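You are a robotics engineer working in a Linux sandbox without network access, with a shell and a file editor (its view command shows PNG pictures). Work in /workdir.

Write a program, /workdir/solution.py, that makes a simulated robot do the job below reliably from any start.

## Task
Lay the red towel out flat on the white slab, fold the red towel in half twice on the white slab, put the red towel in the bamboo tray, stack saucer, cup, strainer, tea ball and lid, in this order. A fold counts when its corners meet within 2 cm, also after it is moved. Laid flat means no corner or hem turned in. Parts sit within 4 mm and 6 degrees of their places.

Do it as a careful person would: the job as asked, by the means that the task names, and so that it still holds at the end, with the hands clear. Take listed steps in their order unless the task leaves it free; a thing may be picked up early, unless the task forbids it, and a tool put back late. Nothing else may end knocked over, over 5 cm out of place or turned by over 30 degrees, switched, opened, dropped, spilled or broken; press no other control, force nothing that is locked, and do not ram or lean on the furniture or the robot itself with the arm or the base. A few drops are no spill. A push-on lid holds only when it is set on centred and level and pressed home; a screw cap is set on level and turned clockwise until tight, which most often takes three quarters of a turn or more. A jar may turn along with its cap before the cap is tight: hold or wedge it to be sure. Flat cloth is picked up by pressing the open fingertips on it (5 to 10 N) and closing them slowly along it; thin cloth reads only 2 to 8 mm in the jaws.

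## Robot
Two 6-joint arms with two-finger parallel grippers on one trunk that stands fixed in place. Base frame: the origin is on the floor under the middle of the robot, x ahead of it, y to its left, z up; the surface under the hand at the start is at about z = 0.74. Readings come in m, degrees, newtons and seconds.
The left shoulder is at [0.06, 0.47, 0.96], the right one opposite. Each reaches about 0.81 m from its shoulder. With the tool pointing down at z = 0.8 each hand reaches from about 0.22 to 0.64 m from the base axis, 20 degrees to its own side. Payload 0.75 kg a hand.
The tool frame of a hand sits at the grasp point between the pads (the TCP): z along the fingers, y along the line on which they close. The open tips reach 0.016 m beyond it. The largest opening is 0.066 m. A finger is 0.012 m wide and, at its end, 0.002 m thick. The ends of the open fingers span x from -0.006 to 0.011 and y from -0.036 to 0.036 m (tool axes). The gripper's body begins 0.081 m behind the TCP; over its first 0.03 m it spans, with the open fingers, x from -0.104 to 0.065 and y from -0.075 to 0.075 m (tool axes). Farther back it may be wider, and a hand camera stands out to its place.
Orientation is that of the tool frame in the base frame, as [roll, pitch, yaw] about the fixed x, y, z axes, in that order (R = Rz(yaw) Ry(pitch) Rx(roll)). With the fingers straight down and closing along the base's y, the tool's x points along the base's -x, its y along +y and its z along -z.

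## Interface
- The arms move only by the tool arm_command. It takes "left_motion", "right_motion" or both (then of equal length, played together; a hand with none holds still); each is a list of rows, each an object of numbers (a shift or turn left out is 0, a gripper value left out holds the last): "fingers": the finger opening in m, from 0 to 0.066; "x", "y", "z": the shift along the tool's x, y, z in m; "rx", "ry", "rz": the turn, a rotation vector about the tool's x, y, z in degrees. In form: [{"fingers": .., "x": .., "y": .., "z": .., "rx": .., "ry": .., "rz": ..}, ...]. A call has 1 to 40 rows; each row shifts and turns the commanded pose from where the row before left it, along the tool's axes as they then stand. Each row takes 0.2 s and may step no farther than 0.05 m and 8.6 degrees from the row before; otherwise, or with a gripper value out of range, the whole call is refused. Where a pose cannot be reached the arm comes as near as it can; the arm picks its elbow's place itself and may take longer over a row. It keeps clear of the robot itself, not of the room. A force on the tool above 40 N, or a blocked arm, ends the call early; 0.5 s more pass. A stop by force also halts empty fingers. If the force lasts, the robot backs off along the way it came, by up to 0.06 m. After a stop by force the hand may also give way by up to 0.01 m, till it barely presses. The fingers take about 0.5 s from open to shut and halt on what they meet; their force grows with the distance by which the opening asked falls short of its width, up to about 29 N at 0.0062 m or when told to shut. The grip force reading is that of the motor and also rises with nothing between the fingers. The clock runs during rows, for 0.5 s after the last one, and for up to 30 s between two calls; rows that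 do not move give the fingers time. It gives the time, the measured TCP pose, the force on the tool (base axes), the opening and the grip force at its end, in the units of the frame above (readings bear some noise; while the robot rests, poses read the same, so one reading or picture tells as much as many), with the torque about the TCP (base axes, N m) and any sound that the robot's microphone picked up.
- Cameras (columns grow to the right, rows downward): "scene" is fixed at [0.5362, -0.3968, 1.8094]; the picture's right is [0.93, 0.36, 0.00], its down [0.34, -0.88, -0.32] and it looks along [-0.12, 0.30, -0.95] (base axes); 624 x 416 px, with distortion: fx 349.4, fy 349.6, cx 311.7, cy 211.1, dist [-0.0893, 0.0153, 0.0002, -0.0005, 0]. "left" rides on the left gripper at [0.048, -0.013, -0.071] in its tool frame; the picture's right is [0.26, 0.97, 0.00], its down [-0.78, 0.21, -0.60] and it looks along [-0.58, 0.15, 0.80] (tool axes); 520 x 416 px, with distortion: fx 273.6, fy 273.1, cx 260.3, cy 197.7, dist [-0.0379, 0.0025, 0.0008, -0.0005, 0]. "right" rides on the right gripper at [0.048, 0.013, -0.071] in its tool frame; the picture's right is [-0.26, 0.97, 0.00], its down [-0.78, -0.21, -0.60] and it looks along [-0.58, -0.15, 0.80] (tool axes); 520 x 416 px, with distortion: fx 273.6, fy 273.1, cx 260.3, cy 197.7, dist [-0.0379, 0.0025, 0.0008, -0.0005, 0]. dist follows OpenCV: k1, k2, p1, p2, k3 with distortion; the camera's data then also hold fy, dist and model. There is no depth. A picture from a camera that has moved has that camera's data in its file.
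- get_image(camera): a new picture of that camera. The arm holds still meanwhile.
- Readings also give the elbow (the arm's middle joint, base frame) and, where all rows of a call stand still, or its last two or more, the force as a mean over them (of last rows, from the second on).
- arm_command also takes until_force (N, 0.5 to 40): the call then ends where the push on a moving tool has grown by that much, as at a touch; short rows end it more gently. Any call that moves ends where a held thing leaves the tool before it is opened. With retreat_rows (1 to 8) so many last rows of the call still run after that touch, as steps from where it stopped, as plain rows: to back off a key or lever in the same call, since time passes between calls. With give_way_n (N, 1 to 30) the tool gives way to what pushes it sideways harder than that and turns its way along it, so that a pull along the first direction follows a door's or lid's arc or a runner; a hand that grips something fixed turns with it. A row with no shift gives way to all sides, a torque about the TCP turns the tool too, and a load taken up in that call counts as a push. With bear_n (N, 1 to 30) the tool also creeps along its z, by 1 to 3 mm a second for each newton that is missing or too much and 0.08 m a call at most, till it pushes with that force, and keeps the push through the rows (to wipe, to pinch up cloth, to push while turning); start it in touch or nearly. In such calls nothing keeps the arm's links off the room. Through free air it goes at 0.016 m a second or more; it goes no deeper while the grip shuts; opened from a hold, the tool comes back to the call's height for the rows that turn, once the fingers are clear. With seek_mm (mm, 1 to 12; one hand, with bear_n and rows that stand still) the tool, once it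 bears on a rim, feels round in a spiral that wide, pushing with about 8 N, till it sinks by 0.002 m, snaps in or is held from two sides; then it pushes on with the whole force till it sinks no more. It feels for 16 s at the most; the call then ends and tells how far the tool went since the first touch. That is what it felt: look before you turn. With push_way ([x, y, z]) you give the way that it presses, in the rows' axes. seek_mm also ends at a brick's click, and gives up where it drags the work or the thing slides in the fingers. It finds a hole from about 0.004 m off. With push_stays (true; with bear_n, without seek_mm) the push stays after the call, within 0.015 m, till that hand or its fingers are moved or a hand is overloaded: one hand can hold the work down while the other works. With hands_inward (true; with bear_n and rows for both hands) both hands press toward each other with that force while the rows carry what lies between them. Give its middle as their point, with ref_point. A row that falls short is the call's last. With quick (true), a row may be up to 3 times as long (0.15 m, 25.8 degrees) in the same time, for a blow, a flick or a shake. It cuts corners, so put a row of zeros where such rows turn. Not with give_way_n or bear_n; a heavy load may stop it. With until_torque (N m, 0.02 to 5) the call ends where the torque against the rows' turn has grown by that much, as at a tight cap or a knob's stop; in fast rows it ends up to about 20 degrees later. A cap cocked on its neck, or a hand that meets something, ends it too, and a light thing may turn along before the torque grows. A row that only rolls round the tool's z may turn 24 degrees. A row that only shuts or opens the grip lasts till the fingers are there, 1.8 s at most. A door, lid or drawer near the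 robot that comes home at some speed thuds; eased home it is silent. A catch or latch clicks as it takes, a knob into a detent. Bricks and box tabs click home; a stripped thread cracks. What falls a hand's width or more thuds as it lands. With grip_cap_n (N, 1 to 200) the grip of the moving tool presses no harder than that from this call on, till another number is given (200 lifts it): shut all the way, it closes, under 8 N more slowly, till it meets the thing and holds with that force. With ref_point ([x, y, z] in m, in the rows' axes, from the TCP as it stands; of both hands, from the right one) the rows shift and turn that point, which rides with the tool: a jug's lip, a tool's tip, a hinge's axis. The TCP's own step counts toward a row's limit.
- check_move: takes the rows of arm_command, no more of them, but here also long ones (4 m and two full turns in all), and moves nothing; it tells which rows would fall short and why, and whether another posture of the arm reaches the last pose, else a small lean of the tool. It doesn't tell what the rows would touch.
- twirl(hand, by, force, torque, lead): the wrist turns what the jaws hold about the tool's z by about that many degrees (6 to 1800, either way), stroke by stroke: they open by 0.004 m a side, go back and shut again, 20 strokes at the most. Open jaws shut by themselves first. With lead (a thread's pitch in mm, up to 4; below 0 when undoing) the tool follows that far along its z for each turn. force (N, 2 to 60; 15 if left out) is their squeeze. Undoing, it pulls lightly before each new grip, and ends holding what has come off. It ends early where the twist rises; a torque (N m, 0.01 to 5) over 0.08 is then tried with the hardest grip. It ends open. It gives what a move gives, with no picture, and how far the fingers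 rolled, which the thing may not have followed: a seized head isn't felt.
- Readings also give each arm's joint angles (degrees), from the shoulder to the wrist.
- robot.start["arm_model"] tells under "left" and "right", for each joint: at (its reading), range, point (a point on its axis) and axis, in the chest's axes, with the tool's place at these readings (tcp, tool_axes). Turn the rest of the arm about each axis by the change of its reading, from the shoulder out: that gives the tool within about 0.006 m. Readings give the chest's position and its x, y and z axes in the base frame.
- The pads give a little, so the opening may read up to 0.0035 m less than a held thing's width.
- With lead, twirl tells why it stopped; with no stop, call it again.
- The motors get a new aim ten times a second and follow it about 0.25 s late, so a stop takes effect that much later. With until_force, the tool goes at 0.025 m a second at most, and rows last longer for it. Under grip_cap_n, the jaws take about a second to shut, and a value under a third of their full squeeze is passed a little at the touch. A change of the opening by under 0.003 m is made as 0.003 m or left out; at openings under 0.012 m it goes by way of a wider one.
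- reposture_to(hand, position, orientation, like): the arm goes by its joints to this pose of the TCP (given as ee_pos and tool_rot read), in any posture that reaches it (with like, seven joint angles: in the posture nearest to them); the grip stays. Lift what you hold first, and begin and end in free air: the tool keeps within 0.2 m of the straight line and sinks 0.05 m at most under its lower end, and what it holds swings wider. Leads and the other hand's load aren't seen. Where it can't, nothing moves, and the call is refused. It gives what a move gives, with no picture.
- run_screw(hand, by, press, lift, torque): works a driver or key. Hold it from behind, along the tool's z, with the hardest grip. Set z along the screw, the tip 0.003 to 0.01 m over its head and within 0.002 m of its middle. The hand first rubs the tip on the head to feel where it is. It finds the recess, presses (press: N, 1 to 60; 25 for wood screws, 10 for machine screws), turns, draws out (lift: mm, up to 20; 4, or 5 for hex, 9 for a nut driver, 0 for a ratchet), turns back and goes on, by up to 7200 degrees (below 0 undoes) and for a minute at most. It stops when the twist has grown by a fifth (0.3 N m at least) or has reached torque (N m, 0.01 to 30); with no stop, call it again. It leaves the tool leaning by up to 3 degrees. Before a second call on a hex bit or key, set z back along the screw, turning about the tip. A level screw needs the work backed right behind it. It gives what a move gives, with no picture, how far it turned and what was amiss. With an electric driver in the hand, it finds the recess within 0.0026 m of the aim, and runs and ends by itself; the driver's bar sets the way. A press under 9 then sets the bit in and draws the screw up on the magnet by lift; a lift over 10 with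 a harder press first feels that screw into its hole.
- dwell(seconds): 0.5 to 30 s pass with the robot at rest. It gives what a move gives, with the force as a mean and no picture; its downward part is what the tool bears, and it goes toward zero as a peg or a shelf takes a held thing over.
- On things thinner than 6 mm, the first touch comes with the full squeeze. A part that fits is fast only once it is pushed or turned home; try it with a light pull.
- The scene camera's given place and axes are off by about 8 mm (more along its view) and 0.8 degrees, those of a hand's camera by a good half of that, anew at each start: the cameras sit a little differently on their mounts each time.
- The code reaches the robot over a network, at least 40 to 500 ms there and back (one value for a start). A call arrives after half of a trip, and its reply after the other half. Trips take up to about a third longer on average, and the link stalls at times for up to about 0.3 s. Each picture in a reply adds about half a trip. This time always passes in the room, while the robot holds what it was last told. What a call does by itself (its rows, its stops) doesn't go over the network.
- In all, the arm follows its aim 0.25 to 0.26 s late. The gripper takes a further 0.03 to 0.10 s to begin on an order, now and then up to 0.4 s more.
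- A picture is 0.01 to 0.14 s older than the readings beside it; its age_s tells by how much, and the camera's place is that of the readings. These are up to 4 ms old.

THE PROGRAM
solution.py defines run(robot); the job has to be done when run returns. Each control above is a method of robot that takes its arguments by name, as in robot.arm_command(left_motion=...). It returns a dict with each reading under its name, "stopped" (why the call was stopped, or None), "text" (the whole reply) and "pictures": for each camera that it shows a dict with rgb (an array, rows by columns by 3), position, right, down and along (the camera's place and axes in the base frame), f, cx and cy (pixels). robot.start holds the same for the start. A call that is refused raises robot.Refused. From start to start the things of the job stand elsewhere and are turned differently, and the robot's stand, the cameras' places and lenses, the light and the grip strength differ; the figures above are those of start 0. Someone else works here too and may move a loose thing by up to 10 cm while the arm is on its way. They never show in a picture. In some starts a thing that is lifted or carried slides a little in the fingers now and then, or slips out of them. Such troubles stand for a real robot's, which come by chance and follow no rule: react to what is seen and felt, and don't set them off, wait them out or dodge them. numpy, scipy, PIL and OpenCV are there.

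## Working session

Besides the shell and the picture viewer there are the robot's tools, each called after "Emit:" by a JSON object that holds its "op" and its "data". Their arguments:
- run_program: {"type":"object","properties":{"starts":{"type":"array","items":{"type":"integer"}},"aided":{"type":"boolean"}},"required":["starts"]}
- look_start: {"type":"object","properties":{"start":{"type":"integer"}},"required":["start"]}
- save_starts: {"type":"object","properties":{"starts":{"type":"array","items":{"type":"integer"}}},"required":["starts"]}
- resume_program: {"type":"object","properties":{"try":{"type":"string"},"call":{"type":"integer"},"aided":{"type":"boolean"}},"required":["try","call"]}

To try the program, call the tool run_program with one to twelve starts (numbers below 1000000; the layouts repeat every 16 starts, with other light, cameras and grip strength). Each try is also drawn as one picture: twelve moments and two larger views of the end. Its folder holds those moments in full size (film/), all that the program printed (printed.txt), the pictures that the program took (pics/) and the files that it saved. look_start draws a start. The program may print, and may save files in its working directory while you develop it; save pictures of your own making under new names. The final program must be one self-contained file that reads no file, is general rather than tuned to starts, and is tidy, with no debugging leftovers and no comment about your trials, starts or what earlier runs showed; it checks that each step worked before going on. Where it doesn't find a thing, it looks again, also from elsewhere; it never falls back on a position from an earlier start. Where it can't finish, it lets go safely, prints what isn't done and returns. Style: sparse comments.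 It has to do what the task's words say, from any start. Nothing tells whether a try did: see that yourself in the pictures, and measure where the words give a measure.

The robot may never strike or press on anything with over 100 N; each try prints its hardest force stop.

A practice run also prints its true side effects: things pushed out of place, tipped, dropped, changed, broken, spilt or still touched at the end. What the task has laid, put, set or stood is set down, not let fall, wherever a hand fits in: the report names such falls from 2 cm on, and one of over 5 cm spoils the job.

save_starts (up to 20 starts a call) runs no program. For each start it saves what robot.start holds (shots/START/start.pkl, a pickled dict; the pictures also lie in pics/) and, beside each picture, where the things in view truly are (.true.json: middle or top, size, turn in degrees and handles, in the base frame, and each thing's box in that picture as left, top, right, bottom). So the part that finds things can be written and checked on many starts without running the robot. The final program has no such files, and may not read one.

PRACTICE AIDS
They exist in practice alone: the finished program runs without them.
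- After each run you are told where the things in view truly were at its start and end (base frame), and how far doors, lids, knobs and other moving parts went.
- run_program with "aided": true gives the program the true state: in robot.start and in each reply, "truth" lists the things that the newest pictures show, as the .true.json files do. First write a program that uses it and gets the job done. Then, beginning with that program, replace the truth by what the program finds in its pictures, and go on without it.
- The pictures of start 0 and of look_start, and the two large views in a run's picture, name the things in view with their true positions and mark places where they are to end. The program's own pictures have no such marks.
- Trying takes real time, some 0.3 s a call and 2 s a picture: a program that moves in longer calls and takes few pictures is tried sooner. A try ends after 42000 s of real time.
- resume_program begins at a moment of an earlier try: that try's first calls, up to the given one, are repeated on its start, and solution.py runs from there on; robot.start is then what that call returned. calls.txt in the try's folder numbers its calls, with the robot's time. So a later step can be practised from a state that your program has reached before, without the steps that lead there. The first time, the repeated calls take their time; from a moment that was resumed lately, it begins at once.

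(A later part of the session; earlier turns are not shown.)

```bash
cd /workdir && wc -l src/*.py | tail -80
```

```text
   302 src/base.py
   119 src/calib.py
   118 src/cam.py
   162 src/cloth.py
   166 src/dev.py
    28 src/e1.py
    28 src/e10.py
    29 src/e11.py
    33 src/e12.py
    15 src/e13.py
    29 src/e14.py
    27 src/e15.py
    30 src/e16.py
    32 src/e17.py
    23 src/e18.py
    20 src/e19.py
    53 src/e2.py
    17 src/e20.py
    15 src/e21.py
    38 src/e22.py
    29 src/e23.py
    23 src/e24.py
    11 src/e25.py
    31 src/e26.py
    21 src/e27.py
    13 src/e28.py
    16 src/e29.py
    17 src/e3.py
    23 src/e30.py
    23 src/e31.py
    16 src/e32.py
    36 src/e33.py
    14 src/e34.py
     4 src/e35.py
    26 src/e36.py
    18 src/e4.py
     7 src/e40.py
    10 src/e41.py
    24 src/e42.py
    17 src/e43.py
    37 src/e44.py
    15 src/e45.py
     7 src/e46.py
    26 src/e47.py
    38 src/e48.py
     7 src/e49.py
    44 src/e5.py
    21 src/e50.py
    28 src/e51.py
    31 src/e52.py
    34 src/e53.py
     8 src/e54.py
    25 src/e55.py
    46 src/e56.py
    13 src/e57.py
    23 src/e58.py
     9 src/e59.py
    53 src/e6.py
     9 src/e60.py
    18 src/e61.py
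    11 src/e62.py
    22 src/e7.py
    35 src/e8.py
     8 src/e9.py
   348 src/flat.py
    77 src/fold.py
   173 src/fold_old.py
    57 src/main.py
   181 src/parts.py
    96 src/ridge.py
   305 src/tea.py
   311 src/tea_roll.py
   147 src/towel.py
    74 src/tray.py
    73 src/x.py
  4073 total
```

```bash
cd /workdir && cat src/fold.py src/ridge.py
```

```text
# ---------------------------------------------------------------- folding

TOWARD = -95.0      # heading in which the second fold is laid and drawn into the tray


def folded(rig, size, yaw, floor=0.0):
    """The towel as it lies, if it has this size all along its sides."""
    sheet = Sheet(stand_back(rig, floor + 0.005), size, yaw)
    good = np.abs(sheet.excess - 0.005).max() < 0.0075 + rig.leeway
    print('CHECK', good, (sheet.excess * 1000).round().astype(int).tolist()); t = layers(rig, 'FOLD', sheet.middle, sheet.yaw, False) #D
    fold_views(rig, sheet, floor) #D
    if not good:
        raise Slip
    return sheet


def first_fold(rig, corners):
    """Pinches the towel up at the middles of its short edges and lays it down toward the robot."""
    middle, yaw, width = edge_between(corners[:2].mean(0), corners[2:].mean(0))
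    ridge = Ridge(rig, middle, yaw + 180, {h: (0.027 - width / 2) * h.side for h in rig.hands})
    layers(rig, 'flat', ridge.middle, ridge.yaw) #D
    pleat = ridge.pinch(0.047, 0.001)
    ridge.tighten(0.006)
    ridge.hang(0.125, 30)
    ridge.lay([0.355, middle[1]], 180.0, 0.12, (45, 30, 25, ROLL))
    ridge.release()
    return folded(rig, (LONG, SHORT / 2), 0.0), pleat


def second_fold(rig, strip, pleat):
    centre = at([near_hem(rig) + 0.155, -0.085], rig.table)
    slide(rig, (strip.middle, strip.yaw), (centre, V['spin']), {h: (0, 0.13 * h.side) for h in rig.hands})
    strip = Sheet(stand_back(rig, 0.004), (LONG, SHORT / 2), V['spin'])
    layers(rig, 'spun', strip.middle, strip.yaw - 90, False) #D
    ridge = Ridge(rig, strip.middle, strip.yaw - 90, {h: (V['inset'] - SHORT / 4) * h.side for h in rig.hands}, V['lean'])
    ridge.pinch(V['gap'], 0.005, 1.35 * min(pleat, 0.0024))
    ridge.tighten(0.003)
    ridge.tools = {h: tool(90 * h.side, 36) for h in rig.hands}
    ridge.lead([(0, 0.035, 0)])
    ridge.show('raised') #D
    ridge.hang(V['hang'], 28)
    ridge.lay([0.33, min(-0.01, rig.border - 0.19)], V['head'], 0.188, (50, 31, 18, V['last']))
    ridge.show('laid', []) #D
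    ridge.steer(at([0.405, -0.125], rig.table), V['pivot'], [0.007] * 4, V['last'])
    ridge.move([(gap / 2, 0.007, 0, gap) for gap in (0.012, 0.03, 0.05)] + [(0.025, 0.08, 0, 0.05)], step=0.012, free=False)
    ridge.show('freed') #D
    folded(rig, (SHORT / 2, LONG / 2), ridge.yaw)
    return ridge


def stow(rig, ridge):
    """Takes the packet by its raised fold and draws it into the tray over the near rim."""
    centre, yaw = find_tray(rig)
    ridge = Ridge(rig, ridge.middle - V['deep'] * direction(ridge.yaw), ridge.yaw, {rig.right: 0.0})
    path = [astride(0.8 * gap, 0.004, gap) for gap in np.linspace(0.04, 0.012, 5)]
    for _ in range(3):
        ridge.move([astride(0.04, height, 0.04) for height in (0.07, 0.015)])
        rig.settle([rig.right], 0.002)
        ridge.move([astride(0.04, 0.004, 0.04)], step=0.005, free=False)
        ridge.show('before') #D
        ridge.move(path, step=0.006, free=False)
        ridge.move([astride(0.002, 0.006, 0)] * 2, free=False)
        ridge.show('shut'); print('   grip', rig.right.grip) #D
        if holds(rig.right):
            break
        ridge.middle = ridge.middle - 0.006 * direction(ridge.yaw)
    squeeze(rig, [rig.right])
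    ridge.steer(centre - 0.2 * direction(yaw), yaw, (0.02, 0.035, 0.05, 0.05), ROLL)
    ridge.show('entry') #D
    ridge.middle = centre
    ridge.lead([(-0.04, 0.05, ROLL), (0.02, 0.04, ROLL), (0.08, 0.014, ROLL)])
    ridge.show('down') #D
    ridge.middle = centre + 0.08 * direction(yaw) + 0.008 * UP
    ridge.release()
    folded(rig, (SHORT / 2, LONG / 2), yaw, 0.006)


# ---------------------------------------------------------------- lifting the towel by a line

ROLL = 36.0
V = dict(spin=-50, inset=0.024, lean=34, gap=0.045, N=4.5, hang=0.178, head=-175, roll=36, shut=2, deep=0.006, last=0, pivot=-114) #D


class Ridge:
    """A line of the towel across the heading yaw, which each hand pinches up at its place to the left of the middle."""

    def __init__(self, rig, middle, yaw, places, lean=0.0):
        self.rig, self.middle, self.yaw, self.places = rig, at(middle, rig.table), yaw, places
        self.tools = {}
        for h, left in places.items():
            inward = -np.copysign(90, left - 0.001)
            tilt = h.tilt_for(self.middle + left * direction(yaw + 90), yaw + inward, lean)
            self.tools[h] = tool(inward, 20 if tilt is None else tilt)

    def poses(self, ahead, height, roll=0.0):
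        """The jaws stand across the line, and the fingers point back by roll."""
        poses = {}
        for h, left in self.places.items():
            p = self.middle + ahead * direction(self.yaw) + left * direction(self.yaw + 90) + height * UP
            poses[h] = p, h.ease(p, about_z(np.radians(self.yaw)) @ about_y(np.radians(roll)) @ self.tools[h], 2)
        return poses

    def move(self, path, **options):
        """Along a path of (way ahead, height, roll, gap). Cloth that shifts in the jaws may stop a call."""
        for _ in range(4):
            if self.rig.go({h: [(*self.poses(*point[:3])[h], point[3]) for point in path] for h in self.places}, **options):
                break
            path = path[min(np.argmin([abs(point[3] - h.gap) for point in path]) for h in self.places):]

    def lead(self, path, step=0.014, **options):
        draw(self.rig, [self.poses(*point) for point in path], step=step, **options)

    def pinch(self, gap, floor, least=0.0007):
        """Gathers the cloth that lies in this gap, and gives its thickness. A pleat that is too thin or jams the jaws is spread out and taken again."""
        hands = list(self.places)
        self.move([(0, height, 0, gap) for height in (0.07, 0.025)])
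        for force in (V['N'], 3.0, 5.5, 4.0):
            self.move([(0, floor + 0.01, 0, gap)], step=0.006)
            self.rig.settle(hands, 0.0015, height=0.005)
            self.move([(0, floor, 0, gap)], step=0.005, free=False)
            for h in hands: print('   down', h.name, ((h.tip - h.goal[0]) @ about_z(np.radians(self.yaw)) * 1000).round(1), 'tilt %.0f' % np.degrees(np.arccos(-h.pose[1][2, 2]))) #D
            closing = [(0, floor, 0, w) for w in (gap, *np.linspace(gap, 0.014, 7), 0, 0)]
            self.move(closing[:-2], press=force)
            for h in hands: self.rig.look(h, 'half shut') #D
            self.move(closing[-2:], press=V['shut'])
            print('   shut', [(h.gap, h.grip) for h in hands]) #D
            squeeze(self.rig, hands)
            self.show('pinched', []); print('   grip', [h.grip for h in hands]) #D
            if all(least < h.gap < 0.0052 for h in hands):
                return min(h.gap for h in hands)
            self.move(closing[-3::-1], press=force)
            self.move([(0, 0.025, 0, gap)], step=0.012)
        raise Slip

    def tighten(self, by):
        self.places = {h: left - by * h.side for h, left in self.places.items()}

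    def hang(self, length, roll=0.0):
        """Lifts the ridge backward, which drags the front half clear of the table without curling it."""
        self.lead([(-back * length, up * length, back * roll) for back, up in ((0.06, 0.2), (0.27, 0.5), (0.54, 0.75), (0.77, 0.9), (0.85, 1.15))])

    def lay(self, end, yaw, length, rolls):
        """Lays the hanging cloth down, so fast at first that it streams behind and lands with its hems trailing."""
        self.middle, self.yaw = at(end, self.rig.table), yaw
        back, height = -0.125 - 0.9 * length, 0.012 + 1.12 * length
        swing = [(back + 0.12, height - 0.058, rolls[1]), (back + 0.215, 0.84 * length - 0.063, rolls[2])]
        self.lead([(back, height + rise, rolls[0]) for rise in (0.01, 0)], 0.02, rest=3)
        self.show('hang', []); t = self.rig.last['clock'] #D
        self.lead(swing, 0.15, turn=25, quick=True)
        print('   flung %.1f' % (self.rig.last['clock'] - t)); self.show('touch', []) #D
        self.lead(np.linspace(swing[1], [0, 0.006, rolls[3]], 4)[1:], 0.016)

    def steer(self, end, yaw, heights, roll):
        """Draws the ridge along the table to end, turning it to this heading on the way."""
        path = []
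        for self.middle, self.yaw, height in zip(*(np.linspace(a, b, len(heights) + 1)[1:] for a, b in ((self.middle, end), (self.yaw, yaw))), heights):
            path.append(self.poses(0, height, roll))
        draw(self.rig, path, step=0.012, turn=4, free=False)

    def release(self):
        self.move([astride(out, 0.006 + rise, gap) for gap, out, rise in
                   ((0.012, 0, 0), (0.03, 0, 0), (0.03, 0.018, 0.002), (0.03, 0.036, 0.01), (0.03, 0.042, 0.06))], step=0.01, free=False)

    def show(self, tag, hands=True): #D
        layers(self.rig, tag, self.middle, self.yaw) #D
        for h in (self.places if hands is True else hands): self.rig.look(h, tag) #D


def astride(ahead, height, gap):
    """The rolled jaws with their lower fingertip there."""
    return ahead - np.cos(np.radians(ROLL)) * gap / 2, height + np.sin(np.radians(ROLL)) * gap / 2, ROLL, gap
```

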